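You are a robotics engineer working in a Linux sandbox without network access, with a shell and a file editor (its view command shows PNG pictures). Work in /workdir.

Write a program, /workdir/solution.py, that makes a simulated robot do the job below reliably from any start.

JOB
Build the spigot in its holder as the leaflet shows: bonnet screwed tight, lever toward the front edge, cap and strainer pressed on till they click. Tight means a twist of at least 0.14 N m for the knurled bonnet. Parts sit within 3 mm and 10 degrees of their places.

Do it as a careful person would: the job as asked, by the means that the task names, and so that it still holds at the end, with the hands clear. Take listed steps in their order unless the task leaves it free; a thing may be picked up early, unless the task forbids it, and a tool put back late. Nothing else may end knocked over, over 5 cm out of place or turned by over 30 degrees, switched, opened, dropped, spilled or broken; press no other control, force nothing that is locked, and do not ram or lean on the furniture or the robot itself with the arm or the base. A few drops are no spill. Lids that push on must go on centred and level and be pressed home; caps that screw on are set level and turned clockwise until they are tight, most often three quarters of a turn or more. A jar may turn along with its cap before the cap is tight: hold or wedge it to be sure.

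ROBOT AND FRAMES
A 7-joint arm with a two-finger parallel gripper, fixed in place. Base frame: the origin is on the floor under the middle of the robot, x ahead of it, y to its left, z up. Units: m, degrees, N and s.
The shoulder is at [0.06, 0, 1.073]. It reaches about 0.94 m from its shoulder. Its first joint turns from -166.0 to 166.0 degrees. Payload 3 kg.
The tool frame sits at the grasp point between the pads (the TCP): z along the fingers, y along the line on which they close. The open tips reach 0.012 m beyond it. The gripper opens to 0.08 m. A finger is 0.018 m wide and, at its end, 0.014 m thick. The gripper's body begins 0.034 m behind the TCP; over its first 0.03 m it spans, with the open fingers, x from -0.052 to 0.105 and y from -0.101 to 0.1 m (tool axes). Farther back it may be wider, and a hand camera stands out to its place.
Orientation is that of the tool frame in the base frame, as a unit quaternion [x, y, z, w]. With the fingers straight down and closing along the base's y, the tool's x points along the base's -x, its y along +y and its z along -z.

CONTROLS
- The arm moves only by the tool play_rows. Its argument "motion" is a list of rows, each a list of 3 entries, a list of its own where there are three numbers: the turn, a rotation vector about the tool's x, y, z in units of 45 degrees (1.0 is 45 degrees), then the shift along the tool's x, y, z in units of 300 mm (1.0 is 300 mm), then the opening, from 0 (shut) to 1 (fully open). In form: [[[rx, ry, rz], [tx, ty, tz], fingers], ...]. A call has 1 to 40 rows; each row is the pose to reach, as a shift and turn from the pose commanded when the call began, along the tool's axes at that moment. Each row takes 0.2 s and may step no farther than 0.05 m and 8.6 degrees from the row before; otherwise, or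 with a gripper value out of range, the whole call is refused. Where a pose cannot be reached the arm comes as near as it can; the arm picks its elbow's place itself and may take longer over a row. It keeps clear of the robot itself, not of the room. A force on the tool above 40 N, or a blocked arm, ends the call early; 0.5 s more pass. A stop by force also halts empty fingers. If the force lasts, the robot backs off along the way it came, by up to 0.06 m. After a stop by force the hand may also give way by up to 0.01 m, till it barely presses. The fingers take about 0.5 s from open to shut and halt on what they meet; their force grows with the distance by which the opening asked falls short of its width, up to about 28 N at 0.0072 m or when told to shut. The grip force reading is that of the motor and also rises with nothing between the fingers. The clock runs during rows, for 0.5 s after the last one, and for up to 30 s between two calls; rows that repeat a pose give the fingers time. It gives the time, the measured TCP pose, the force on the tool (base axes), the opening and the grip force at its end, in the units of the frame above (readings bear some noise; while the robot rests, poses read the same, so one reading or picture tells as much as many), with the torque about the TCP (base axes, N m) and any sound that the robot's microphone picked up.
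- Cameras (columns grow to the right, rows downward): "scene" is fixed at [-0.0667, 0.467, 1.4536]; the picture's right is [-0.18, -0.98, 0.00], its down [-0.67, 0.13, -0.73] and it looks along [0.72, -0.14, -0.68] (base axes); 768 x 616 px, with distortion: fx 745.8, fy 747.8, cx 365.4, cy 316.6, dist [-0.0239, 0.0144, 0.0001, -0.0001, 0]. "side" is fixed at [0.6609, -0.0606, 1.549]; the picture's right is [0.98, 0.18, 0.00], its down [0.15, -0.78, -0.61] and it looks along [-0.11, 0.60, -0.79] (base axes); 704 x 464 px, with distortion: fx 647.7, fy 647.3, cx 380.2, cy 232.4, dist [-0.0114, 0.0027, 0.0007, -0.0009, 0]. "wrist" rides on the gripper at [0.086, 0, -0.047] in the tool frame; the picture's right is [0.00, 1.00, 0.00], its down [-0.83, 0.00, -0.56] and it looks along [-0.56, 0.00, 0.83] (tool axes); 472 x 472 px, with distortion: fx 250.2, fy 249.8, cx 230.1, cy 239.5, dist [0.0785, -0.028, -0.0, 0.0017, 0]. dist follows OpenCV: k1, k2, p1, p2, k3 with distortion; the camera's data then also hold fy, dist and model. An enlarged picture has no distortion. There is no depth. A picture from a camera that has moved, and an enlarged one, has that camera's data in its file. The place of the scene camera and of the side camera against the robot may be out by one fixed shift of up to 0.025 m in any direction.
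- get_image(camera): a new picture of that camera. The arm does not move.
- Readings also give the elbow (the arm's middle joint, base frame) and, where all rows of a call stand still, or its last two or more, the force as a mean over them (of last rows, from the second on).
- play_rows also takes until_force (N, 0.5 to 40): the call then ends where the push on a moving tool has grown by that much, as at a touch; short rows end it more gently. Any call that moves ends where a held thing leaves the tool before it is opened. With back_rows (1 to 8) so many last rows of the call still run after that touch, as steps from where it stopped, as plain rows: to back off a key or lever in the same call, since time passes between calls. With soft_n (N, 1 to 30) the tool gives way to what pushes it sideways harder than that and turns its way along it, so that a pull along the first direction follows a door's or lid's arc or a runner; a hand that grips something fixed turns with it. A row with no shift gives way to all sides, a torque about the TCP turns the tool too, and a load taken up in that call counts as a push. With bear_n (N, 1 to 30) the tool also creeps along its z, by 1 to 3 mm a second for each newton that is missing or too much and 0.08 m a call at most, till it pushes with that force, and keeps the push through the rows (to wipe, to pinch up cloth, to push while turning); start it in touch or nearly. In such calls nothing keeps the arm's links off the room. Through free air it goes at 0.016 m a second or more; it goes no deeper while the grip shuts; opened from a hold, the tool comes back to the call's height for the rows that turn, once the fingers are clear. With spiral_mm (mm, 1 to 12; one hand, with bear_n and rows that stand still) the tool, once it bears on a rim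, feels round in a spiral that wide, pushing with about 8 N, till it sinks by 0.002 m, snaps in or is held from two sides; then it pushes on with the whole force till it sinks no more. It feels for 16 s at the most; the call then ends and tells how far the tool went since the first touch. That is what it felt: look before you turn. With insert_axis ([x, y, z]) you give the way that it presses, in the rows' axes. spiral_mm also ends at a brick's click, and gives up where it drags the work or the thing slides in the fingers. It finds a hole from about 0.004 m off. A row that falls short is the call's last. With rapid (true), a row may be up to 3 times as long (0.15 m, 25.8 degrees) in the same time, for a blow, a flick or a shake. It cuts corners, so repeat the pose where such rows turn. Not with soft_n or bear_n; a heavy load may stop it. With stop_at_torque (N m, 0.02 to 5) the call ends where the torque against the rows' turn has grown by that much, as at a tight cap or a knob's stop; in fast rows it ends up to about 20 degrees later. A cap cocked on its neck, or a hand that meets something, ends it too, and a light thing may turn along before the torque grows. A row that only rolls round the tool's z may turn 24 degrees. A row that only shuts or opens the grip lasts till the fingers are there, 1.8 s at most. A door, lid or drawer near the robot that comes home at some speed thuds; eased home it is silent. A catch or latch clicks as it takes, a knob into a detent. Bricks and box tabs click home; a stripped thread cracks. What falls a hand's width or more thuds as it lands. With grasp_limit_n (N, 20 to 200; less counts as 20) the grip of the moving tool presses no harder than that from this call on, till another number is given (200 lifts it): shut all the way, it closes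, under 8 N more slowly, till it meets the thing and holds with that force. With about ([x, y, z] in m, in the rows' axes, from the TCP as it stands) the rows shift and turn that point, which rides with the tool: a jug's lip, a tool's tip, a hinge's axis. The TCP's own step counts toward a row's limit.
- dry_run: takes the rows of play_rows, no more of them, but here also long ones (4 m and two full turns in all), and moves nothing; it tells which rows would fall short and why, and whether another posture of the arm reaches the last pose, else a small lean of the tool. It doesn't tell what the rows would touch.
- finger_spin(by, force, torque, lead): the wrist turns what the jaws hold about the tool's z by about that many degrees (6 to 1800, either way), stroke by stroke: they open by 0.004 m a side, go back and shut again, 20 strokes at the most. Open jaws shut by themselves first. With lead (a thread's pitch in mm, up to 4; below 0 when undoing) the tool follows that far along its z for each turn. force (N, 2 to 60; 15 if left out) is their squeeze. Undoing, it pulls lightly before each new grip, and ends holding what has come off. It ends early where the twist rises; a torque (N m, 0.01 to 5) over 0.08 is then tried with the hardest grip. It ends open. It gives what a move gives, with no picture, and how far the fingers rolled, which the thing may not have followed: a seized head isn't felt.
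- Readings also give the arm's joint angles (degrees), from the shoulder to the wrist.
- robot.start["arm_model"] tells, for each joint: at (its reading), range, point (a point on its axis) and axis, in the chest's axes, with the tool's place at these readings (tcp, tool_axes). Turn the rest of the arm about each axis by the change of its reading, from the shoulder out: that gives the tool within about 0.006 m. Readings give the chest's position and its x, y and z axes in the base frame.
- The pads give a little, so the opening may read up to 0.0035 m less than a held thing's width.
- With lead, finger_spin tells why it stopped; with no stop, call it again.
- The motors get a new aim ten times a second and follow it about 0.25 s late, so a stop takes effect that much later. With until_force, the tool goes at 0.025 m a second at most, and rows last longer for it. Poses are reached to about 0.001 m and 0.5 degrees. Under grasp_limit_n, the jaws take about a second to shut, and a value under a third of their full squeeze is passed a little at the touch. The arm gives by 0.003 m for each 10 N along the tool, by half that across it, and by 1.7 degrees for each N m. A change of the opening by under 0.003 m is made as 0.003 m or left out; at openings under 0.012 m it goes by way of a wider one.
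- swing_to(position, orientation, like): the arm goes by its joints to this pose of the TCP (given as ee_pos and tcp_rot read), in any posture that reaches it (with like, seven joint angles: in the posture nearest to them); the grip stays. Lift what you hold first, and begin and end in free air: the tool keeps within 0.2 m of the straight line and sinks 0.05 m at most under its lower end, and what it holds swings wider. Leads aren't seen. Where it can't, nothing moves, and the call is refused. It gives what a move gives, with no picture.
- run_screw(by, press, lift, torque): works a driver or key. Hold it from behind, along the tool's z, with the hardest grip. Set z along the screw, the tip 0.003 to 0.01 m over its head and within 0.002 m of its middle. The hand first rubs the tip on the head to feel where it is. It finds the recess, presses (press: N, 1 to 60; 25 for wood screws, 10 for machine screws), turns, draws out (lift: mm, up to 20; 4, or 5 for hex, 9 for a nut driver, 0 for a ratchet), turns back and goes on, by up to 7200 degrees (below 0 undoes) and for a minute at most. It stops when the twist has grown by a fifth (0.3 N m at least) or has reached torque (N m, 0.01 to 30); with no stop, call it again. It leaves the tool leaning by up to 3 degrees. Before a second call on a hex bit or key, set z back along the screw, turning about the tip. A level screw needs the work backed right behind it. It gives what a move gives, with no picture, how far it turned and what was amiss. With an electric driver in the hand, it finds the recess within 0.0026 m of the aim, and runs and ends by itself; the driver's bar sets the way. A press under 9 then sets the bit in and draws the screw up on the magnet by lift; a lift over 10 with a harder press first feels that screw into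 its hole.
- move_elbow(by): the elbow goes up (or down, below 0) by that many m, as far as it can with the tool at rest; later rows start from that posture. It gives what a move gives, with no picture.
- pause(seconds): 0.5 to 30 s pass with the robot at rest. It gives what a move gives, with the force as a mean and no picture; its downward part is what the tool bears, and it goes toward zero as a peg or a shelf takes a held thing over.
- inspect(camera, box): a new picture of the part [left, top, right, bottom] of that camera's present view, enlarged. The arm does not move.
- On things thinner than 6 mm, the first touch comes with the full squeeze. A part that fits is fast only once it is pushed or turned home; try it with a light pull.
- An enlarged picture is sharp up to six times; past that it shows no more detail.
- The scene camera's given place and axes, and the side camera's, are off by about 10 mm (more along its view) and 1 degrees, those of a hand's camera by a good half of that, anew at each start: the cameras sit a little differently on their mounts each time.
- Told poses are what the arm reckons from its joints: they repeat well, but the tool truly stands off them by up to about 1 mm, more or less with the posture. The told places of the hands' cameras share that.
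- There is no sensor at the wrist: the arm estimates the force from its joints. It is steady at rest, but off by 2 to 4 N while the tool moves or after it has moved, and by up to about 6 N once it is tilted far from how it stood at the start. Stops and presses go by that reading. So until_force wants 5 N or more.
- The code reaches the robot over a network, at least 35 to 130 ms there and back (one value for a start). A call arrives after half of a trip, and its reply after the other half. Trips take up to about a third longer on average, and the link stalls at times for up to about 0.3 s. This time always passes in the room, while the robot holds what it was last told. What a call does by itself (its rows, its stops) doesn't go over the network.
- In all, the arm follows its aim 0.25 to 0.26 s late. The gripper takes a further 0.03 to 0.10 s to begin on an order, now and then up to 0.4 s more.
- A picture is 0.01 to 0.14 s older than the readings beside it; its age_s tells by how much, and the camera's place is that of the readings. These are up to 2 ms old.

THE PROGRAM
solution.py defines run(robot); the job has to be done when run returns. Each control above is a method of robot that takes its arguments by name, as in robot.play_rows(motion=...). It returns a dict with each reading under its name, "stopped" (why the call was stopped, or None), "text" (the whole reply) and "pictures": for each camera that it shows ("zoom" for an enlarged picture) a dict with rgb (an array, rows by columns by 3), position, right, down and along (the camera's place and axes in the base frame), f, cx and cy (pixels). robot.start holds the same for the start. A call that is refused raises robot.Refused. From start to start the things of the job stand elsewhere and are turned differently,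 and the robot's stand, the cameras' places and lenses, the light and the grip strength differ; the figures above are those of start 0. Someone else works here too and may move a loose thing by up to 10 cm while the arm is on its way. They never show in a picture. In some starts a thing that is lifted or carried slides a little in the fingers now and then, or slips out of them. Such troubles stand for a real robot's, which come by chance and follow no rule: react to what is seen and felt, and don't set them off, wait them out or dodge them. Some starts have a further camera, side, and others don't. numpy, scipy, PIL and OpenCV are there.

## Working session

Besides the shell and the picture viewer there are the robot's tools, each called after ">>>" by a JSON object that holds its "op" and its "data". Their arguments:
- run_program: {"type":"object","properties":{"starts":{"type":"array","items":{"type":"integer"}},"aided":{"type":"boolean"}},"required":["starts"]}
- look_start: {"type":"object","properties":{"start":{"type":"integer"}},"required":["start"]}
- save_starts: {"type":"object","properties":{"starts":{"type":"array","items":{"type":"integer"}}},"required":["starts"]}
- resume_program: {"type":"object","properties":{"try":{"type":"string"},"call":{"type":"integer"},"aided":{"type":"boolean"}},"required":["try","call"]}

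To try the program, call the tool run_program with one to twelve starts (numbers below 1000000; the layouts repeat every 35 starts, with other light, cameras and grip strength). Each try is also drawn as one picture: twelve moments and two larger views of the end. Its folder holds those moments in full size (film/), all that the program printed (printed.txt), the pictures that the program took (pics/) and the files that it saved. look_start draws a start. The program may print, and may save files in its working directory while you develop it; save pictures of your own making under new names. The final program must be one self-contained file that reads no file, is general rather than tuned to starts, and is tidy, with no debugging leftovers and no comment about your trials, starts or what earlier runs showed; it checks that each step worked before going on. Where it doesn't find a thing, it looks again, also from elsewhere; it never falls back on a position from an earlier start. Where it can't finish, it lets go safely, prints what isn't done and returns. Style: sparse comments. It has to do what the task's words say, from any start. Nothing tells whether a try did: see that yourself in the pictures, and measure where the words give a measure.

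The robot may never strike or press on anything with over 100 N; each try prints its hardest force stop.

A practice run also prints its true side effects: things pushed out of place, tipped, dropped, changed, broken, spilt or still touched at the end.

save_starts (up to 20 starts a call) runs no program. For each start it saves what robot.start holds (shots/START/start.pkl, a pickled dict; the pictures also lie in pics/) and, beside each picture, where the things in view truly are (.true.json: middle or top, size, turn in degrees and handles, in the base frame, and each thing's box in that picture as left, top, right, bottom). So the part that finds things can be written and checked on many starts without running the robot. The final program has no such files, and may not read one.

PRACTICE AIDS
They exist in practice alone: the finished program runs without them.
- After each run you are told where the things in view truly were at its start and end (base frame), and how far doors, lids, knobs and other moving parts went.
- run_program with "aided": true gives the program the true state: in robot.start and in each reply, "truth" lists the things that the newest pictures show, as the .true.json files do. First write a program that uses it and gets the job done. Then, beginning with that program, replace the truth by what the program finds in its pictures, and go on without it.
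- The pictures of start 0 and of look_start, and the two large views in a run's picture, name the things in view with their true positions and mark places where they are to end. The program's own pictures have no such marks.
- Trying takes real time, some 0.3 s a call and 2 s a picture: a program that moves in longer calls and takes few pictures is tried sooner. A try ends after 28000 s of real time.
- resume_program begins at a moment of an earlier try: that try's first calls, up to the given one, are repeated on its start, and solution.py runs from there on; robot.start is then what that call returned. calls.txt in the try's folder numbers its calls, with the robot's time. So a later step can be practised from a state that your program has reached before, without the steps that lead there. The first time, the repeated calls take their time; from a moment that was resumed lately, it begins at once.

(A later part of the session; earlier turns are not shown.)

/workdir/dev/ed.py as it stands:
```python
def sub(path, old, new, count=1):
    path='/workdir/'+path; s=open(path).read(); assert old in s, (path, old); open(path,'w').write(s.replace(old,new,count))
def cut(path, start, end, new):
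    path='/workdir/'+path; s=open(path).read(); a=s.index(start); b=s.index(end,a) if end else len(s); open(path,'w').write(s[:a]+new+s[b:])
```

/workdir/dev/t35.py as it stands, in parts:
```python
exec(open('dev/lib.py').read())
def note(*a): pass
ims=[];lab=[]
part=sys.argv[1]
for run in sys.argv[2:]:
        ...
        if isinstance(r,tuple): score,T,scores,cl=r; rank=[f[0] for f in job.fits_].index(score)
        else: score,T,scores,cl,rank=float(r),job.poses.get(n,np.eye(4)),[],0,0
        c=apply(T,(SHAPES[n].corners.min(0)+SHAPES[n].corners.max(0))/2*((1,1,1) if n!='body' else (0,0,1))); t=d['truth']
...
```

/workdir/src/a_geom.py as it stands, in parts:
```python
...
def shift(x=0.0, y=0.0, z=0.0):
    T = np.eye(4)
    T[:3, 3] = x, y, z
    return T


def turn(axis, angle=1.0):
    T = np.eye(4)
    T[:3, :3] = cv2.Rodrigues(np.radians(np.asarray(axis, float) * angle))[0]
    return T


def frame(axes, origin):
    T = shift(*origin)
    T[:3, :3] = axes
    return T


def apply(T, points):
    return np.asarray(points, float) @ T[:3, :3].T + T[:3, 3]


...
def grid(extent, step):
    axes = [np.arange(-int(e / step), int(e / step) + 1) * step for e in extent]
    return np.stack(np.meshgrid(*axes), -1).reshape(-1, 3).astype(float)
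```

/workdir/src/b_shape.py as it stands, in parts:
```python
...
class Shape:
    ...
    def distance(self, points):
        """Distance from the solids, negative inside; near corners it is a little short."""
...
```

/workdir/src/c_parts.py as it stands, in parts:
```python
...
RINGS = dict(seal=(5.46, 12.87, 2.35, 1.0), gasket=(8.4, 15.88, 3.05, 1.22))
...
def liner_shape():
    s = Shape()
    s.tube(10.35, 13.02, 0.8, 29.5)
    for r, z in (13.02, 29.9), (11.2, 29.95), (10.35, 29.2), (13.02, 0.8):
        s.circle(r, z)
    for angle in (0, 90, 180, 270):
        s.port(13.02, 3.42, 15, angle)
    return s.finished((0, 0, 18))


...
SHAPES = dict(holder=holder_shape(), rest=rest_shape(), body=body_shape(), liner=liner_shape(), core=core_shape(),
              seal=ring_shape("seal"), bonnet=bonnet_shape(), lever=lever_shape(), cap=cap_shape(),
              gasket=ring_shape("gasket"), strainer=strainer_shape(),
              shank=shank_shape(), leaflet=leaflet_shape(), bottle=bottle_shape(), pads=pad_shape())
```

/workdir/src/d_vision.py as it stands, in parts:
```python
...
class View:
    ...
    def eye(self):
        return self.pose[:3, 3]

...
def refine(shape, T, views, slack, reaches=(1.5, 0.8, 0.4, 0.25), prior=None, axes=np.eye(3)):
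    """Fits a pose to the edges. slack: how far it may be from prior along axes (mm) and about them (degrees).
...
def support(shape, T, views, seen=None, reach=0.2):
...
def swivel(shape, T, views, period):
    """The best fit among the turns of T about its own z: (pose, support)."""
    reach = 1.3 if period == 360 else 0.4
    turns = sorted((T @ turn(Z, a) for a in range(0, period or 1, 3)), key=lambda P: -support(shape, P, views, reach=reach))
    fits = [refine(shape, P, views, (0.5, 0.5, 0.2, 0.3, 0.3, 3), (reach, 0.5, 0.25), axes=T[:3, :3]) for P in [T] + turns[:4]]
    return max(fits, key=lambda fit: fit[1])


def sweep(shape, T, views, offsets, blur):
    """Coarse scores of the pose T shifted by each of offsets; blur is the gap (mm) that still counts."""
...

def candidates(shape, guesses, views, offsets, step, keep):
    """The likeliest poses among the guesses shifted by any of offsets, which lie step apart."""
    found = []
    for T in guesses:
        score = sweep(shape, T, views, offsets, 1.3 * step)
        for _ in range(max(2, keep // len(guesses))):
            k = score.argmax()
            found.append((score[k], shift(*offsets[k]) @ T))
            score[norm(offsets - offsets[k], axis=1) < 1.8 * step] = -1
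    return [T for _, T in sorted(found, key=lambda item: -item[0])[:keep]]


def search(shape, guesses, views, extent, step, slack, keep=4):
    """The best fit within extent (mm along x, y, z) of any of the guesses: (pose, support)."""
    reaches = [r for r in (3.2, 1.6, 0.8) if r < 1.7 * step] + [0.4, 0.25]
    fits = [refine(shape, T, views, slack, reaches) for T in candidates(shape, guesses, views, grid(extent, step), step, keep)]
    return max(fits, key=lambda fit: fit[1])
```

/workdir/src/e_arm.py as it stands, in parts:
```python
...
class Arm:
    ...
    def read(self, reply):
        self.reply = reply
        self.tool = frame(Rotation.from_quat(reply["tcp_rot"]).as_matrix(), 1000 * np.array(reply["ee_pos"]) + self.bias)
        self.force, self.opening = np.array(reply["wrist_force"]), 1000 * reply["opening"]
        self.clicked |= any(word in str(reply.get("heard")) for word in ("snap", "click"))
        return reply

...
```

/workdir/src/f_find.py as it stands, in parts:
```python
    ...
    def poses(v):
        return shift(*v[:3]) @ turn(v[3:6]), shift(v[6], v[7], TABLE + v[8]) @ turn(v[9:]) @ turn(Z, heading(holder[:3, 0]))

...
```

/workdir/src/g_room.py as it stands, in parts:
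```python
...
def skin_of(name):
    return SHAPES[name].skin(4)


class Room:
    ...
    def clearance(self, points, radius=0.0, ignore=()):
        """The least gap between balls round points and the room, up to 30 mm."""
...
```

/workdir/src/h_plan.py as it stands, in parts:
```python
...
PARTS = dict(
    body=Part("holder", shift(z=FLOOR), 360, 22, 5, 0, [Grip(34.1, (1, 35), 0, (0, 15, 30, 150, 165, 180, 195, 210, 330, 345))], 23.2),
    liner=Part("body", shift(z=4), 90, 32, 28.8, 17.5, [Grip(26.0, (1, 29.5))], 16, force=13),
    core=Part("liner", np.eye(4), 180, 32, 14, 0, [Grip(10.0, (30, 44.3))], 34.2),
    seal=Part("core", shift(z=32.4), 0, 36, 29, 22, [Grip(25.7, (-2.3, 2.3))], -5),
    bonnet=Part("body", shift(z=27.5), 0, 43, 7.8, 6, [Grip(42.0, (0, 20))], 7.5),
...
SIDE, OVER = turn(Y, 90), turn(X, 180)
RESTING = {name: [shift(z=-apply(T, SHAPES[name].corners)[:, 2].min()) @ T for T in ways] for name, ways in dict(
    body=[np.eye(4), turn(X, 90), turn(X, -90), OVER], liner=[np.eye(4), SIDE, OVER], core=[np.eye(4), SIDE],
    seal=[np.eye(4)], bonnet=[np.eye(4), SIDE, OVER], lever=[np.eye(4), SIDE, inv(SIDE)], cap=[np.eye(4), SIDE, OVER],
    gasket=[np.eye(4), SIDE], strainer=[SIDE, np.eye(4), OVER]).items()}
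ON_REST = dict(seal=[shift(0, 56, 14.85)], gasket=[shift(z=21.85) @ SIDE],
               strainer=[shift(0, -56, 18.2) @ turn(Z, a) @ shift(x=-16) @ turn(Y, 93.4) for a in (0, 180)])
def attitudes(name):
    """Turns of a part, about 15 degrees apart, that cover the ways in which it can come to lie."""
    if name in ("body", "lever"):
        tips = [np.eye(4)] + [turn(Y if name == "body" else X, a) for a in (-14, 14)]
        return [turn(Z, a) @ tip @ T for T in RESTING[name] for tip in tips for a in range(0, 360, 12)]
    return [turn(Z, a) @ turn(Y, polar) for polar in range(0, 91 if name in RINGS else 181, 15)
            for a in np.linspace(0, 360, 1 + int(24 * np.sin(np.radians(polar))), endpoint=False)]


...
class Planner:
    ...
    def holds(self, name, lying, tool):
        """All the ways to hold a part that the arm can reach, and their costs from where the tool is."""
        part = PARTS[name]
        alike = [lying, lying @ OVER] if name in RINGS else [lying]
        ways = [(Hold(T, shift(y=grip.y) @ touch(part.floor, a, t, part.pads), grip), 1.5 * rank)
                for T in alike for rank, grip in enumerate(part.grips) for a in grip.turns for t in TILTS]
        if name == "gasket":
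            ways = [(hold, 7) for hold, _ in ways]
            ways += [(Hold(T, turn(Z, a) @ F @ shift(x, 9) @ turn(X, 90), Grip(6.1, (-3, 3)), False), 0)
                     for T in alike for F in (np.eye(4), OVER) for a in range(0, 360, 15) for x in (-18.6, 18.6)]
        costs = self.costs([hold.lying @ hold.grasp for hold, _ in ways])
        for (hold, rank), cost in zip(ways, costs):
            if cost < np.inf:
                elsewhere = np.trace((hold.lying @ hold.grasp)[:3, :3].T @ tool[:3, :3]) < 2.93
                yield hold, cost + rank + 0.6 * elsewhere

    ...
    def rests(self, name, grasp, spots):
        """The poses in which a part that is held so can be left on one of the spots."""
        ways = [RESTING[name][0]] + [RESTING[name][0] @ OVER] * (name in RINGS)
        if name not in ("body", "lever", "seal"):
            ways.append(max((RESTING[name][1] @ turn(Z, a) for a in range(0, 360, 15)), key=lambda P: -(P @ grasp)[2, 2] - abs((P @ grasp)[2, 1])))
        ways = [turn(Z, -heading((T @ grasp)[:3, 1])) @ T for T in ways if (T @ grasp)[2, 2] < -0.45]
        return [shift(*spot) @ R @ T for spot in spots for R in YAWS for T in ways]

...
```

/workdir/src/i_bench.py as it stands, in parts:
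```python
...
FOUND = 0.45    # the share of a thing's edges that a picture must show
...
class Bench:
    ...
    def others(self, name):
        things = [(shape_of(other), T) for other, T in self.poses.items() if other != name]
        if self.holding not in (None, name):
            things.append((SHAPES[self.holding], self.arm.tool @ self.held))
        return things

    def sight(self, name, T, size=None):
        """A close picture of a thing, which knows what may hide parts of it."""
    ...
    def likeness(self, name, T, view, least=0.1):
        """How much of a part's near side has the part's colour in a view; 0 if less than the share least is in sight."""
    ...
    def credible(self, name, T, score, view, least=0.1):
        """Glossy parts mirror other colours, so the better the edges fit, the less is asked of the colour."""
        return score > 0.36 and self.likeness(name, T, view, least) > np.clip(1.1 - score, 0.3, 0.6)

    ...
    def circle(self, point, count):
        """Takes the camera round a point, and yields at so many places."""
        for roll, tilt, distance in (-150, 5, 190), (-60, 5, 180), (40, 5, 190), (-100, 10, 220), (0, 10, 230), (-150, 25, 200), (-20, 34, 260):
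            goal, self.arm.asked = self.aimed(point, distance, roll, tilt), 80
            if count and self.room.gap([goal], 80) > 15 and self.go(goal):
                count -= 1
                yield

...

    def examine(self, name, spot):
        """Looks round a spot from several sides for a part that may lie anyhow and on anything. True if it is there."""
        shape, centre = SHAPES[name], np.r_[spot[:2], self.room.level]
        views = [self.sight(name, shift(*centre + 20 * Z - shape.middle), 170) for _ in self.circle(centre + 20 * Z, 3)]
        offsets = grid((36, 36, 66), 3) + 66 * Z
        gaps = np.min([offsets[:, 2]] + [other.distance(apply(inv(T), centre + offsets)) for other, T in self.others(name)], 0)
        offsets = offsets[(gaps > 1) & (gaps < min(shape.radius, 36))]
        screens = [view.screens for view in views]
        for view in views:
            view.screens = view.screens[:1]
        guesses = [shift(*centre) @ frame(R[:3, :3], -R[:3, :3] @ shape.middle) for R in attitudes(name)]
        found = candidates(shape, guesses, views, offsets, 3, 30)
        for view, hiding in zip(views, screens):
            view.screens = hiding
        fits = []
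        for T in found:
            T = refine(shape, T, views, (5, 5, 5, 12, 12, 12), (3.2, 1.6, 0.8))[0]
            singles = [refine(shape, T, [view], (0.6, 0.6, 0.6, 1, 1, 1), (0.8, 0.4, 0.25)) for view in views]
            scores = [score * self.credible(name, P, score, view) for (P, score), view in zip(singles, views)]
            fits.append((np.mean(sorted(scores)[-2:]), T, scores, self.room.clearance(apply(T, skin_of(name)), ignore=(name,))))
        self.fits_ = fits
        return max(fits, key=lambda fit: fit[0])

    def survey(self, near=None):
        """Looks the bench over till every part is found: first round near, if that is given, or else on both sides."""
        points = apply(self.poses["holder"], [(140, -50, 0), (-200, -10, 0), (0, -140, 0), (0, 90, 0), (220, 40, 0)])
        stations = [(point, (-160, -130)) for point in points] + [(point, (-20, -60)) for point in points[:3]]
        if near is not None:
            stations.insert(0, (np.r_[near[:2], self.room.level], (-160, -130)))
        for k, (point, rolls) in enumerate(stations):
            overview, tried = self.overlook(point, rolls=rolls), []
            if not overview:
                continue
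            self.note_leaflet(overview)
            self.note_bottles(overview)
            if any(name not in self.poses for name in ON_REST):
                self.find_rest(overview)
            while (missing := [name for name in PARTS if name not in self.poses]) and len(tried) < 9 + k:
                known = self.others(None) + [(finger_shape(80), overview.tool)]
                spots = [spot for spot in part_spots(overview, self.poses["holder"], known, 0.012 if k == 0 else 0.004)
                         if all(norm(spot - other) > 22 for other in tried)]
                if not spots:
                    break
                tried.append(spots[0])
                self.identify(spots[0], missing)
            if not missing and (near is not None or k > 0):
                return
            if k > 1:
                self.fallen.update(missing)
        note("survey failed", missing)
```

View /workdir/v/m1.png

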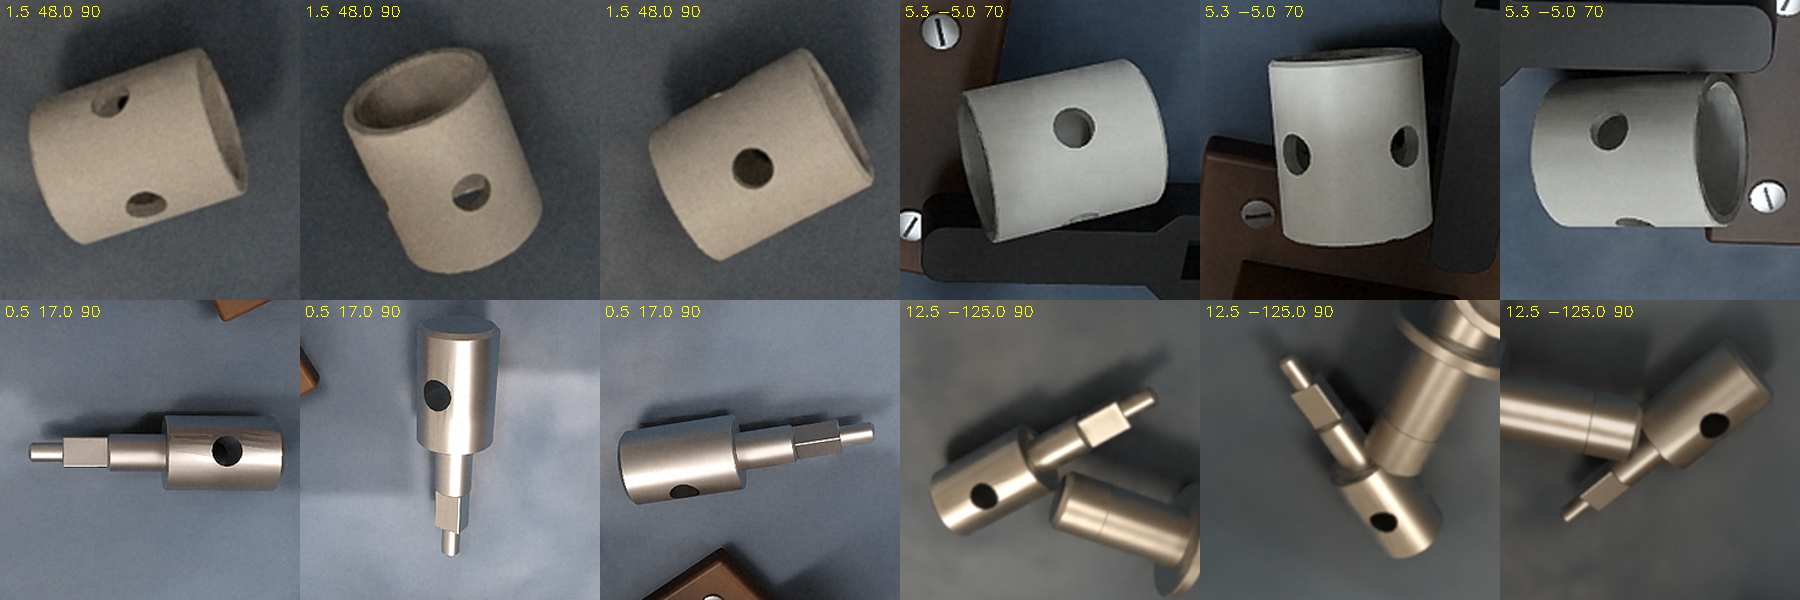

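```bash
cd /workdir; python3 - <<'E'
exec(open('dev/ed.py').read())
cut('src/i_bench.py','    def examine(','    def survey(','''    def examine(self, name, spot):
        """Looks round a spot from several sides for a part that may lie anyhow and on anything. True if it is there."""
        shape, centre = SHAPES[name], np.r_[spot[:2], self.room.level]
        views = [self.sight(name, shift(*centre + 20 * Z - shape.middle), 170) for _ in self.circle(centre + 20 * Z, 3)]
        screens, best, least = [view.screens for view in views], None, FOUND
        for view in views:
            view.screens = view.screens[:1]
        offsets = grid((36, 36, 60), 3) + 60 * Z
        room = np.min([offsets[:, 2]] + [other.distance(apply(inv(T), centre + offsets)) for other, T in self.others(name)], 0)
        guesses = [shift(*centre) @ R @ shift(*-shape.middle) for R in attitudes(name)]
        heights = [centre[2] - apply(T, shape.corners)[:, 2].min() for T in guesses]
        found = candidates(shape, [(T, offsets[(room > h / 2 - 1) & (room < h + 12)]) for T, h in zip(guesses, heights)], views, 3, 24)
        for view, hiding in zip(views, screens):
            view.screens = hiding
        found = [refine(shape, T, views, (5, 5, 5, 12, 12, 12), (3.2, 1.6))[0] for T in found]
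        for T in sorted(found, key=lambda T: -support(shape, T, views, reach=1))[:5]:
            T = swivel(shape, T, views, PARTS[name].period)[0]
            T = refine(shape, T, views, (3, 3, 3, 6, 6, 6), (1.6, 0.8))[0]
            singles = [(*refine(shape, T, [view], (0.6, 0.6, 0.6, 1, 1, 1), (0.8, 0.4, 0.25)), view) for view in views]
            score = np.mean(sorted(score * self.credible(name, P, score, view) for P, score, view in singles)[-2:])
            if score > least and self.room.clearance(apply(T, skin_of(name)), ignore=(name,)) > -3:
                best, least = T, score
        note("examined", name, inv(self.poses["holder"]) @ shift(*centre), best, least, *([views[0], [(shape, best)]] if best is not None else []))
        if best is not None:
            self.poses[name] = best
        return best is not None

''')
cut('src/d_vision.py','def candidates(','        score = sweep(shape, T, views, offsets, 1.3','''def candidates(shape, guesses, views, step, keep):
    """The likeliest poses among the guesses, each a pose and the offsets to try it at, which lie step apart."""
    found = []
    for T, offsets in guesses:
''')
sub('src/d_vision.py','''    fits = [refine(shape, T, views, slack, reaches) for T in candidates(shape, guesses, views, grid(extent, step), step, keep)]
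''','''    found = candidates(shape, [(T, grid(extent, step)) for T in guesses], views, step, keep)
    fits = [refine(shape, T, views, slack, reaches) for T in found]
''')
sub('src/c_parts.py','''    for r, z in (13.02, 29.9), (11.2, 29.95), (10.35, 29.2), (13.02, 0.8):
        s.circle(r, z)
''','''    for r, z in (13.02, 29.9), (11.2, 29.95), (10.35, 29.2), (13.02, 0.8), (11.2, 0.05), (10.35, 0.8):
        s.circle(r, z)
''')
H='src/h_plan.py'
sub(H,'''ON_REST = dict(''','''REVERSED = dict(seal=OVER, gasket=OVER, liner=shift(z=30) @ OVER, lever=shift(z=12) @ turn(Y, 180))
ON_REST = dict(''')
sub(H,'liner=[np.eye(4), SIDE, OVER]','liner=[np.eye(4), SIDE]')
sub(H,'lever=[np.eye(4), SIDE, inv(SIDE)]','lever=[np.eye(4), SIDE]')
sub(H,'range(0, 91 if name in RINGS else 181, 15)','range(0, 91 if name in REVERSED else 181, 15)')
sub(H,'alike = [lying, lying @ OVER] if name in RINGS else [lying]','alike = [lying, lying @ REVERSED[name]] if name in REVERSED else [lying]')
sub(H,'ways = [RESTING[name][0]] + [RESTING[name][0] @ OVER] * (name in RINGS)','ways = [RESTING[name][0]] + ([RESTING[name][0] @ REVERSED[name]] if name in REVERSED else [])')
s=open('dev/t35.py').read()
s=s.replace("def note(*a): pass","SC=[0]\ndef note(*a):\n    if a[0]=='examined': SC[0]=a[4]").replace("float(r),job","SC[0]*r,job")
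open('dev/t35.py','w').write(s)
E
export OMP_NUM_THREADS=1; timeout 560 python3 dev/t35.py a 0:5,2 1:3,4,5,6 5 13:0,1,2,4 > /tmp/o1 2>&1 & timeout 560 python3 dev/t35.py b 12:5,6 9:3,4,5 7 > /tmp/o2 2>&1; wait; cat /tmp/o1 /tmp/o2 | sed 's/\[\] rank 0 clear 0.0//'
```

```text
0.2 strainer 0.73  err [-1. -1. -0.] tilt 93/93 48s
0.5 core 0.00  err [-494. -462. -716.] tilt 0/90 48s
1.3 bonnet 0.81  err [-0.  2.  0.] tilt 0/0 63s
1.4 core 0.62  err [0. 2. 0.] tilt 90/90 35s
1.5 liner 0.63  err [ 0.  2. -0.] tilt 90/90 19s
Traceback (most recent call last):
  File "/workdir/dev/t35.py", line 17, in <module>
    n=d['name']; t0=time.time(); r=job.examine(n,d['spot'])
                                   ~~~~~~~~~~~^^^^^^^^^^^^^
  File "/workdir/src/i_bench.py", line 220, in examine
    found = candidates(shape, [(T, offsets[(room > h / 2 - 1) & (room < h + 12)]) for T, h in zip(guesses, heights)], views, 3, 24)
  File "/workdir/src/d_vision.py", line 188, in candidates
    k = score.argmax()
ValueError: attempt to get argmax of an empty sequence
12.5 core 0.00  err [-380. -432. -716.] tilt 0/90 55s
12.6 liner 0.71  err [-2.  1. -1.] tilt 0/0 30s
9.3 lever 0.81  err [-2.  0. -1.] tilt 1/180 31s
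9.4 bonnet 0.88  err [-0. -0. -0.] tilt 3/3 59s
9.5 core 0.67  err [-1. -0. -0.] tilt 90/90 39s
7.0 gasket 0.00  err [-110. -485. -756.] tilt 0/90 11s
7.1 strainer 0.00  err [-551. -484. -731.] tilt 0/93 38s
7.2 lever 0.81  err [-1.  1. -1.] tilt 0/0 33s
7.3 bonnet 0.64  err [-0.  0. -1.] tilt 90/90 48s
7.4 core 0.00  err [-320. -444. -716.] tilt 0/90 49s
Traceback (most recent call last):
  File "/workdir/dev/t35.py", line 17, in <module>
    n=d['name']; t0=time.time(); r=job.examine(n,d['spot'])
                                   ~~~~~~~~~~~^^^^^^^^^^^^^
  File "/workdir/src/i_bench.py", line 220, in examine
    found = candidates(shape, [(T, offsets[(room > h / 2 - 1) & (room < h + 12)]) for T, h in zip(guesses, heights)], views, 3, 24)
  File "/workdir/src/d_vision.py", line 188, in candidates
    k = score.argmax()
ValueError: attempt to get argmax of an empty sequence
```

```bash
cd /workdir; python3 - <<'E'
exec(open('dev/ed.py').read())
sub('src/h_plan.py','return [turn(Z, a) @ tip @ T for T in RESTING[name]','return [turn(Z, a) @ tip @ frame(T[:3, :3], 0 * X) for T in RESTING[name]')
s=open('src/i_bench.py').read()
s=s.replace("            if score > least and self.room.clearance","            note('      try', T, np.array([10 * s[1] for s in singles]), np.array([10 * self.likeness(name, s[0], s[2]) for s in singles]), self.room.clearance(apply(T, skin_of(name)), ignore=(name,)))\n            if score > least and self.room.clearance")
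open('src/i_bench.py','w').write(s)
s=open('dev/t35.py').read()
s=s.replace("    if a[0]=='examined'","    if a[0].strip()=='try' and os.environ.get('V'): print('    ',apply(a[1],(0,0,20)).round(1),a[1][:3,2].round(2),a[2].round(1),a[3].round(0),round(a[4],1))\n    if a[0]=='examined'")
open('dev/t35.py','w').write(s)
E
export OMP_NUM_THREADS=1 V=1; timeout 400 python3 dev/t35.py a 0:5 7:0,1 > /tmp/o1 2>&1 & timeout 400 python3 dev/t35.py b 12:5 7:4 > /tmp/o2 2>&1; wait; cat /tmp/o1 /tmp/o2 | sed 's/\[\] rank 0 clear 0.0//'
```

```text
     [497.2 449.3 748.3] [-0.27  0.96  0.08] [5.9 3.2 3.3] [10. 10.  9.] -2.4
     [495.9 448.7 749.3] [-0.21  0.98  0.  ] [2.7 1.7 3. ] [10. 10.  9.] -0.1
     [495.8 448.5 752.2] [-0.22  0.97 -0.04] [2.9 2.  3.7] [10. 10.  9.] 2.6
     [496.6 447.8 751.2] [-0.25  0.93 -0.26] [2.3 1.8 2.7] [10. 10. 10.] -2.4
     [498.4 448.8 746.6] [-0.38  0.92  0.01] [2.5 2.1 2.6] [10. 10. 10.] -2.9
0.5 core 0.00  err [-494. -462. -716.] tilt 0/90 48s
     [115.8 466.9 746.6] [ 0.34 -0.94 -0.01] [6.5] [10.] -7.9
     [118.4 467.4 749.9] [ 0.36 -0.93  0.04] [7.3] [10.] -5.6
     [101.8 504.5 749.4] [-0.34  0.94  0.  ] [6.4] [10.] -5.9
     [115.3 467.  751.9] [ 0.35 -0.94 -0.  ] [6.3] [10.] -6.2
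     [100.3 504.  758.6] [-0.38  0.93 -0.01] [4.9] [10.] -6.7
7.0 gasket 0.00  err [-110. -485. -756.] tilt 0/90 10s
     [549.7 485.2 750.3] [ 0.71  0.71 -0.05] [6.7 6.7 6.4] [10. 10. 10.] -5.4
     [544.6 481.7 745.3] [-0.66 -0.75  0.02] [2.2 2.  2. ] [10. 10. 10.] -5.3
     [550.  487.1 746.8] [0.73 0.69 0.03] [2.5 5.7 1.2] [10. 10. 10.] -4.9
     [547.  485.1 746.4] [-0.8  -0.6   0.03] [1.9 2.3 1.8] [10. 10. 10.] -5.4
     [550.2 486.6 754. ] [0.68 0.7  0.22] [2.8 1.6 1.4] [10. 10. 10.] -4.1
7.1 strainer 0.00  err [-551. -484. -731.] tilt 0/93 37s
     [368.9 441.5 748.2] [ 0.77 -0.64  0.01] [2.1 2.1 2. ] [10. 10. 10.] -0.8
     [366.9 437.8 749.6] [ 0.85 -0.52 -0.01] [3.  2.5 2.1] [10. 10. 10.] -0.9
     [367.2 440.4 749.4] [ 0.84 -0.48 -0.27] [1.1 2.  3.4] [10. 10. 10.] -3.9
     [366.7 442.9 744.7] [ 0.86 -0.51 -0.05] [1.3 3.  2.6] [10. 10. 10.] -4.4
     [367.4 439.2 752.6] [ 0.86 -0.49 -0.15] [1.4 1.7 3.2] [10. 10. 10.] -1.0
12.5 core 0.00  err [-380. -432. -716.] tilt 0/90 53s
     [330.5 443.7 747.4] [-0.98  0.    0.21] [2.5 2.1 2.8] [10. 10. 10.] -5.2
     [332.3 445.7 748.4] [-1.   -0.05  0.03] [2.6 3.  2.9] [10. 10. 10.] -1.3
     [331.5 443.9 752.3] [-0.97 -0.03  0.25] [1.6 1.7 3.4] [10. 10. 10.] -1.8
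     [333.8 443.  747. ] [-0.99 -0.13  0.01] [1.9 1.8 2.5] [10. 10. 10.] -1.9
     [332.  444.3 748.5] [-1.    0.1   0.01] [2.  2.  2.2] [10. 10. 10.] -0.4
7.4 core 0.00  err [-320. -444. -716.] tilt 0/90 50s
```

```bash
cd /workdir && ls && wc -l src/*.py && cat dev/build.sh && ls runs | tail -20
```

```text
dev
pics
runs
shots
solution.py
src
start0
v
   73 src/a_geom.py
  122 src/b_shape.py
  208 src/c_parts.py
  199 src/d_vision.py
  177 src/e_arm.py
  129 src/f_find.py
   61 src/g_room.py
  289 src/h_plan.py
  263 src/i_bench.py
  417 src/j_job.py
 1938 total
#!/bin/sh
cd /workdir
cat src/*.py dev/hook.py "$@" > solution.py && python3 -c "import ast;ast.parse(open('solution.py').read())" && wc -l solution.py
041_start0
041_start1
041_start3
041_start4
042_start10
042_start11
042_start4
042_start5
042_start6
042_start7
042_start8
042_start9
043_start0
043_start1
043_start12
043_start13
043_start3
043_start5
043_start7
043_start9
```

```bash
cd /workdir && cat src/a_geom.py src/b_shape.py src/c_parts.py
```

```text
"""Builds the crock spigot in its holder. Lengths are in mm and angles in degrees; poses are 4x4 matrices."""
from contextlib import suppress
from functools import cache
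from itertools import chain
from typing import NamedTuple

import cv2
import numpy as np
from numpy.linalg import inv, norm
from scipy.optimize import least_squares
from scipy.spatial import cKDTree
from scipy.spatial.transform import Rotation

TABLE = 740.0
X, Y, Z = np.eye(3)


# ---------------------------------------------------------------- poses

def shift(x=0.0, y=0.0, z=0.0):
    T = np.eye(4)
    T[:3, 3] = x, y, z
    return T


def turn(axis, angle=1.0):
    T = np.eye(4)
    T[:3, :3] = cv2.Rodrigues(np.radians(np.asarray(axis, float) * angle))[0]
    return T


def frame(axes, origin):
    T = shift(*origin)
    T[:3, :3] = axes
    return T


def apply(T, points):
    return np.asarray(points, float) @ T[:3, :3].T + T[:3, 3]


def unit(v):
    return v / np.maximum(norm(v, axis=-1, keepdims=True), 1e-9)


def rotvec(T):
    return Rotation.from_matrix(T[:3, :3]).as_rotvec(degrees=True)


def heading(v):
    return np.degrees(np.arctan2(v[1], v[0]))


def wrap(angle, period=360.0):
    return (angle + period / 2) % period - period / 2


def between(a, b):
    return np.degrees(np.arccos(np.clip(unit(a) @ unit(b), -1, 1)))


def near(A, B, distance, angle):
    return norm((A - B)[:3, 3]) < distance and norm(rotvec(A @ inv(B))) < angle


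def nudge(T, step, about):
    """T shifted by step[:3] and turned by step[3:] about a point, in the outer frame."""
    return shift(*(about + step[:3])) @ turn(step[3:]) @ shift(*-about) @ T


def grid(extent, step):
    axes = [np.arange(-int(e / step), int(e / step) + 1) * step for e in extent]
    return np.stack(np.meshgrid(*axes), -1).reshape(-1, 3).astype(float)

# ---------------------------------------------------------------- shapes

class Shape:
    """Convex solids, for hiding and clearance, and the edges that show in a picture."""

    def __init__(self, spacing=1.5):
        self.spacing = spacing
        self.solids, self.hulls, self.barrels = [], [], []
        self.points, self.tangents, self.corners = np.zeros((3, 0, 3))

    def _solid(self, outline, span, T):
        a = np.array(outline, float)
        d = np.roll(a, -1, 0) - a
        n = unit(np.c_[d[:, 1], -d[:, 0]])
        n *= np.sign(np.sum(n * (a - a.mean(0))))
        keep = np.ones(len(a), bool) if span else (a[:, 0] > 0) | (d[:, 0] != 0)
        self.solids.append((inv(T), n[keep], np.sum(n * a, 1)[keep], span))
        if span:
            corners = [(x, y, z) for x, y in a for z in span]
        else:
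            corners = [(r * np.cos(k * np.pi / 6), r * np.sin(k * np.pi / 6), z) for r, z in a for k in range(12)]
        self.hulls.append(apply(T, corners))
        self.corners = np.vstack(self.hulls)

    def lathe(self, outline, T=np.eye(4)):
        self._solid(outline, None, T)

    def tube(self, inner, outer, z0, z1, T=np.eye(4), outlined=True):
        self.lathe([(inner, z0), (outer, z0), (outer, z1), (inner, z1)], T)
        if outlined:
            self.barrels.append((T, outer, z0, z1))

    def prism(self, outline, z0, z1, T=np.eye(4)):
        self._solid(outline, (z0, z1), T)

    def box(self, x, y, z, T=np.eye(4)):
        self.prism([(x[0], y[0]), (x[1], y[0]), (x[1], y[1]), (x[0], y[1])], *sorted(z), T)

    def _edge(self, points, tangents, T):
        self.points = np.vstack([self.points, apply(T, points)])
        self.tangents = np.vstack([self.tangents, unit(tangents) @ T[:3, :3].T])

    def circle(self, r, z, T=np.eye(4), arc=(0, 360)):
        n = max(4, int(np.radians(arc[1] - arc[0]) * max(round(r), 4) / self.spacing))
        a = np.radians(arc[0] + (arc[1] - arc[0]) * (np.arange(n) + 0.5) / n)
        self._edge(np.c_[r * np.cos(a), r * np.sin(a), np.full(n, z)], np.c_[-np.sin(a), np.cos(a), 0 * a], T)

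    def line(self, *corners, T=np.eye(4)):
        for a, b in zip(np.array(corners[:-1], float), np.array(corners[1:], float)):
            n = max(3, int(norm(b - a) / self.spacing))
            self._edge(a + np.outer((np.arange(n) + 0.5) / n, b - a), np.tile(b - a, (n, 1)), T)

    def port(self, wall, r, z, angle):
        """The edge of a cross hole of radius r in a round wall."""
        a = (np.arange(14) + 0.5) * 2 * np.pi / 14
        y, x = r * np.cos(a), np.sqrt(wall ** 2 - (r * np.cos(a)) ** 2)
        self._edge(np.c_[x, y, z + r * np.sin(a)], np.c_[y * np.sin(a) / x, -np.sin(a), np.cos(a)], turn(Z, angle))

    def add(self, other, T):
        self.solids += [(P @ inv(T), *solid) for P, *solid in other.solids]
        self.barrels += [(T @ P, *barrel) for P, *barrel in other.barrels]
        self.hulls += [apply(T, hull) for hull in other.hulls]
        self.corners = np.vstack(self.hulls)
        self._edge(other.points, other.tangents, T)

    def finished(self, middle=(0, 0, 0)):
        self.middle = np.array(middle, float)
        self.radius = norm(self.corners - self.middle, axis=1).max(initial=0)
        return self

    def distance(self, points):
        """Distance from the solids, negative inside; near corners it is a little short."""
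        best = np.full(len(points), np.inf)
        for T, n, c, span in self.solids:
            p = apply(T, points)
            if span:
                d = np.maximum((n @ p[:, :2].T - c[:, None]).max(0), np.maximum(span[0] - p[:, 2], p[:, 2] - span[1]))
            else:
                d = (n @ np.array([np.hypot(p[:, 0], p[:, 1]), p[:, 2]]) - c[:, None]).max(0)
            best = np.minimum(best, d)
        return best

    def skin(self, step):
        """Points on the surface, about step apart."""
        lo, hi = self.corners.min(0), self.corners.max(0)
        points = (lo + hi) / 2 + grid((hi - lo) / 2 + step, step)
        points = points[abs(self.distance(points)) < 0.55 * step]
        for _ in range(3):
            slope = np.transpose([self.distance(points + e) - self.distance(points - e) for e in 0.01 * np.eye(3)])
            points = points - unit(slope) * self.distance(points)[:, None]
        rails = [np.linspace(a, b, int(2 * norm(b - a) / step) + 2) for a, b in self.corners.reshape(-1, 2, 3)]
        return np.vstack([points, *rails])

    def edges(self, eye):
        """Edge points and tangents, with the outlines of round walls as seen from eye."""
        points, tangents = [self.points], [self.tangents]
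        for T, r, z0, z1 in self.barrels:
            e = apply(inv(T), eye)
            if np.hypot(e[0], e[1]) > 1.5 * r:
                n = max(3, int((z1 - z0) / self.spacing))
                z = z0 + (z1 - z0) * (np.arange(n) + 0.5) / n
                for side in (-1, 1):
                    a = np.arctan2(e[1], e[0]) + side * np.arccos(r / np.hypot(e[0], e[1]))
                    points.append(apply(T, np.c_[np.full(n, r * np.cos(a)), np.full(n, r * np.sin(a)), z]))
                    tangents.append(np.tile(T[:3, 2], (n, 1)))
        return np.vstack(points), np.vstack(tangents)


RAY = np.r_[0.5, 1, 1.6, np.arange(2.5, 30, 1.5), np.arange(30, 80, 3)]


def hidden(points, eye, things):
    """Which points lie behind one of things, a list of (shape, pose, margin)."""
    rays = points[:, None] + unit(eye - points)[:, None] * RAY[:, None]
    out = np.zeros(len(points), bool)
    for shape, T, margin in things:
        left = np.flatnonzero(~out)
        d = shape.distance(apply(inv(T), rays[left].reshape(-1, 3))).reshape(len(left), len(RAY))
        out[left] = (d < margin).any(1)
    return out


# ---------------------------------------------------------------- the things of the job
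# The holder's x runs from spout to shank and its y away from the front edge. Round parts lie along their z.

ALONG_X = turn(Y, 90)
FLOOR = 34.1
SHANK = shift(z=17.55) @ ALONG_X
RINGS = dict(seal=(5.46, 12.87, 2.35, 1.0), gasket=(8.4, 15.88, 3.05, 1.22))
ARROW = [(-19.2, -27, 56.3), (-6.05, -32.1, 56.3), (-6.05, -21.9, 56.3)]


def holder_shape():
    s = Shape(3.0)
    w, l, top = 21.8, 33.83, 55.85
    s.box((-32, 32), (-56, 56), (0, 8))
    s.box((-w, w), (-l, l), (8, FLOOR))
    for j in (-1, 1):
        s.prism([(-FLOOR, j * l), (-top, j * l), (-top, j * 19.6), (2 - top, j * 17.6), (-FLOOR, j * 17.6)], -w, w, ALONG_X)
        s.line((-w, j * 19.6, top), (-w, j * l, top), (w, j * l, top), (w, j * 19.6, top), (-w, j * 19.6, top))
        s.line((-17.8, j * 17.6, top - 2), (17.8, j * 17.6, top - 2))
        s.line((-17.8, j * 17.6, FLOOR), (17.8, j * 17.6, FLOOR))
        s.line((-w, j * l, 8), (w, j * l, 8))
        s.line((j * w, -l, 8), (j * w, l, 8))
        s.line((j * w, -8.75, FLOOR), (j * w, 8.75, FLOOR))
        for i in (-1, 1):
            s.box((i * 17.8, i * w), (j * 8.75, j * 17.6), (FLOOR, top - 0.5))
            s.line((i * w, j * l, 8), (i * w, j * l, top))
            for x in (17.8, w):
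                s.line((i * x, j * 8.75, FLOOR), (i * x, j * 8.75, top - 3))
            s.circle(3.16, 8.75, shift(i * 20.05, j * 45.05))
    s.line(*ARROW, ARROW[0])
    return s.finished((0, 0, 36))


def shank_shape():
    s = Shape(1.0)
    s.tube(0, 8.02, 27.05, 60.6, SHANK)
    s.tube(0, 6.5, 60, 62.1, SHANK, outlined=False)
    for r, x in (8.02, 60.65), (6.53, 62.1):
        s.circle(r, x, SHANK)
    return s.finished(apply(SHANK, (0, 0, 58)))


def body_shape():
    s = Shape()
    s.add(shank_shape(), np.eye(4))
    s.tube(13.4, 17.05, 0.7, 35)
    s.tube(0, 16, 0, 2.5, outlined=False)
    s.tube(14.7, 16.7, 30, 35.55, outlined=False)
    s.tube(0, 8, 15, 24, SHANK, outlined=False)
    s.tube(0, 15.8, 24.1, 27.05, SHANK)
    s.tube(0, 7.5, -40, -16, SHANK)
    s.tube(0, 7.5, 3, 22, shift(x=-43), outlined=False)
    for r, z in (16.75, 35.55), (14.67, 35.55), (13.4, 34.2), (17.05, 0.7):
        s.circle(r, z)
    for x in (24.1, 27.05):
        s.circle(15.8, x, SHANK)
    return s.finished((0, 0, 25))


def liner_shape():
    s = Shape()
    s.tube(10.35, 13.02, 0.8, 29.5)
    for r, z in (13.02, 29.9), (11.2, 29.95), (10.35, 29.2), (13.02, 0.8), (11.2, 0.05), (10.35, 0.8):
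        s.circle(r, z)
    for angle in (0, 90, 180, 270):
        s.port(13.02, 3.42, 15, angle)
    return s.finished((0, 0, 18))


def core_shape():
    s = Shape(1.0)
    s.tube(0, 10.02, 1, 29.9)
    s.tube(0, 5, 29.9, 44.35)
    s.box((-3.9, 3.9), (-2.8, 2.8), (44, 56.9))
    s.tube(0, 2.62, 56.9, 65.25)
    s.tube(0, 1.8, 65, 66.05, outlined=False)
    for r, z in (10.02, 1), (9.7, 29.9), (5, 29.9), (5, 44.35), (2.62, 65.25), (1.8, 66.05):
        s.circle(r, z)
    for k in (-1, 1):
        a, b = 3.9 * k, 2.8 * k
        s.line((a, -b, 46), (a, -b, 56.9), (a, b, 56.9))
        s.line((a, b, 46), (a, b, 56.9), (-a, b, 56.9))
        s.port(10.02, 3.9, 14.9, 90 * k)
    return s.finished((0, 0, 35))


def ring_shape(name, width=99.0):
    """The rings are soft: between the fingers they are only so wide along their y."""
    inner, outer, half, lead = RINGS[name]
    squeeze = max(1 - width / 2 / outer, 0)
    s, T = Shape(), np.diag([1 + squeeze / 7, 1 - squeeze, 1, 1])
    s.lathe([(inner, lead - half), (inner + lead, -half), (outer, -half), (outer, half), (inner + lead, half), (inner, half - lead)], T)
    s.barrels += [(T, outer, -half, half)] * 3
    for k in (-1, 1):
        for r, z in (outer, half), (inner + lead, half), (inner, half - lead):
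            s.circle(r, k * z, T)
    return s.finished((0, 0, 0))


def bonnet_shape():
    s = Shape()
    s.tube(5.53, 20.75, 12, 20.05)
    s.tube(17.5, 21, 0.2, 12)
    for r, z in (20.72, 20.05), (5.53, 20.05), (21, 0.3):
        s.circle(r, z)
    return s.finished((0, 0, 15))


def lever_shape():
    s = Shape()
    s.box((-6, 6), (-51, -4), (0, 12))
    for k in (-1, 1):
        s.box((k * 4.5, k * 9.9), (-5, 5), (0, 12))
        s.prism([(-9.9, k * 3.4), (9.9, k * 3.4), (9.3, k * 6), (5.5, k * 9.8), (-5.5, k * 9.8), (-9.3, k * 6)], 0, 12)
    for z in (0.1, 12):
        for k in (-1, 1):
            s.line((k * 5.98, -48, z), (k * 5.98, -9.93, z), (k * 9.32, -6.6, z))
            s.line((k * 9.94, -4, z), (k * 9.94, 3, z))
            s.line((k * 3.4, -51.7, z), (k * 5.6, -49.6, z))
            s.line((k * 6, 8.9, z), (k * 9, 5.9, z))
        s.line((-2.5, -52.05, z), (2.5, -52.05, z))
        s.line((-3, 9.85, z), (3, 9.85, z))
    s.line((-4.47, -3.38, 12), (4.47, -3.38, 12), (4.47, 3.38, 12), (-4.47, 3.38, 12), (-4.47, -3.38, 12))
    return s.finished((0, -12, 9))


def cap_shape():
    s = Shape(1.0)
    s.tube(0, 8.52, 0.05, 12.4)
    s.lathe([(0, 12.4), (8.5, 12.4), (6, 14.9), (0, 14.9)])
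    for r, z in (8.52, 0.05), (8.52, 12.4), (6, 14.9):
        s.circle(r, z)
    return s.finished((0, 0, 9))


def strainer_shape():
    s = Shape()
    s.tube(8.35, 11.48, 0.05, 16)
    s.tube(0, 10.52, 16, 37)
    s.lathe([(0, 37), (10.5, 37), (7.5, 40), (0, 40)])
    for r, z in (11.45, 0), (9.67, 0), (8.35, 1.3), (11.45, 16), (7.55, 40):
        s.circle(r, z)
    return s.finished((0, 0, 14))


def rest_shape():
    s = Shape(4.0)
    s.box((-24, 24), (-80, 80), (0, 5))
    for z in (0, 5):
        s.line((-24, -80, z), (24, -80, z), (24, 80, z), (-24, 80, z), (-24, -80, z))
    s.tube(0, 8, 5, 12.5, shift(y=56), outlined=False)
    for k in (-1, 1):
        s.box((k * 3.7, k * 7.5), (-13.75, 13.75), (5, 13.5))
        s.box((-3.3, 3.3), (k * 13.5, k * 17), (5, 13))
        s.box((-13.5, 13.5), (k * 9.7 - 56, k * 12.8 - 56), (5, 10))
    return s.finished((0, 0, 5))


def bottle_shape():
    s = Shape(3.0)
    s.lathe([(0, 0), (29, 0), (29, 100), (17, 145), (0, 145)])
    s.circle(13.5, 145)
    return s.finished((0, 0, 70))


def leaflet_shape():
    """A wall that leans back from the leaflet's front edge."""
    s = Shape()
    s.prism([(0, -5), (-275, 175), (-275, 220), (0, 220)], -650, 260, ALONG_X)
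    return s.finished((0, 0, 0))


def finger_shape(opening):
    s = Shape()
    for k in (-1, 1):
        y = opening / 2
        s.box((-9, 9), (k * y, k * (y + 14)), (-6, 12))
        s.prism([(6, k * (y + 7)), (6, k * (y + 15)), (40, k * (y + 27)), (40, k * (y + 12))], -10.5, 10.5, ALONG_X)
    return s.finished((0, 0, 0))


def pad_shape():
    """The edges that the wrist camera sees of the open fingers."""
    s = Shape(0.8)
    for k in (-1, 1):
        s.line((7.5, k * 43, 10.68), (7.5, k * 50, 10.68))
        s.line((-9, k * 43.5, -5.5), (-9, k * 48, -5.5))
        s.line((8.73, k * 54.33, -4), (8.72, k * 54.26, 8))
        s.line((9, k * 49.36, -4), (8.72, k * 49.49, 8))
    return s.finished((0, 0, 0))


def hand_shape():
    s = Shape()
    s.prism([(17, -34), (28, -90), (-28, -90), (-17, -34)], -102, 102, turn(X, 90))
    s.box((-32, 32), (-102, 102), (-125, -90))
    s.box((-53, -20), (-22, 22), (-86, -42))
    s.box((76, 114), (-19, 19), (-83, -44))
    s.prism([(20, -82), (80, -58), (85, -80), (25, -104)], -10, 10, turn(X, 90))
    s.tube(0, 50, -290, -105, outlined=False)
    return s.finished((0, 0, -60))


SHAPES = dict(holder=holder_shape(), rest=rest_shape(), body=body_shape(), liner=liner_shape(), core=core_shape(),
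              seal=ring_shape("seal"), bonnet=bonnet_shape(), lever=lever_shape(), cap=cap_shape(),
              gasket=ring_shape("gasket"), strainer=strainer_shape(),
              shank=shank_shape(), leaflet=leaflet_shape(), bottle=bottle_shape(), pads=pad_shape())
```

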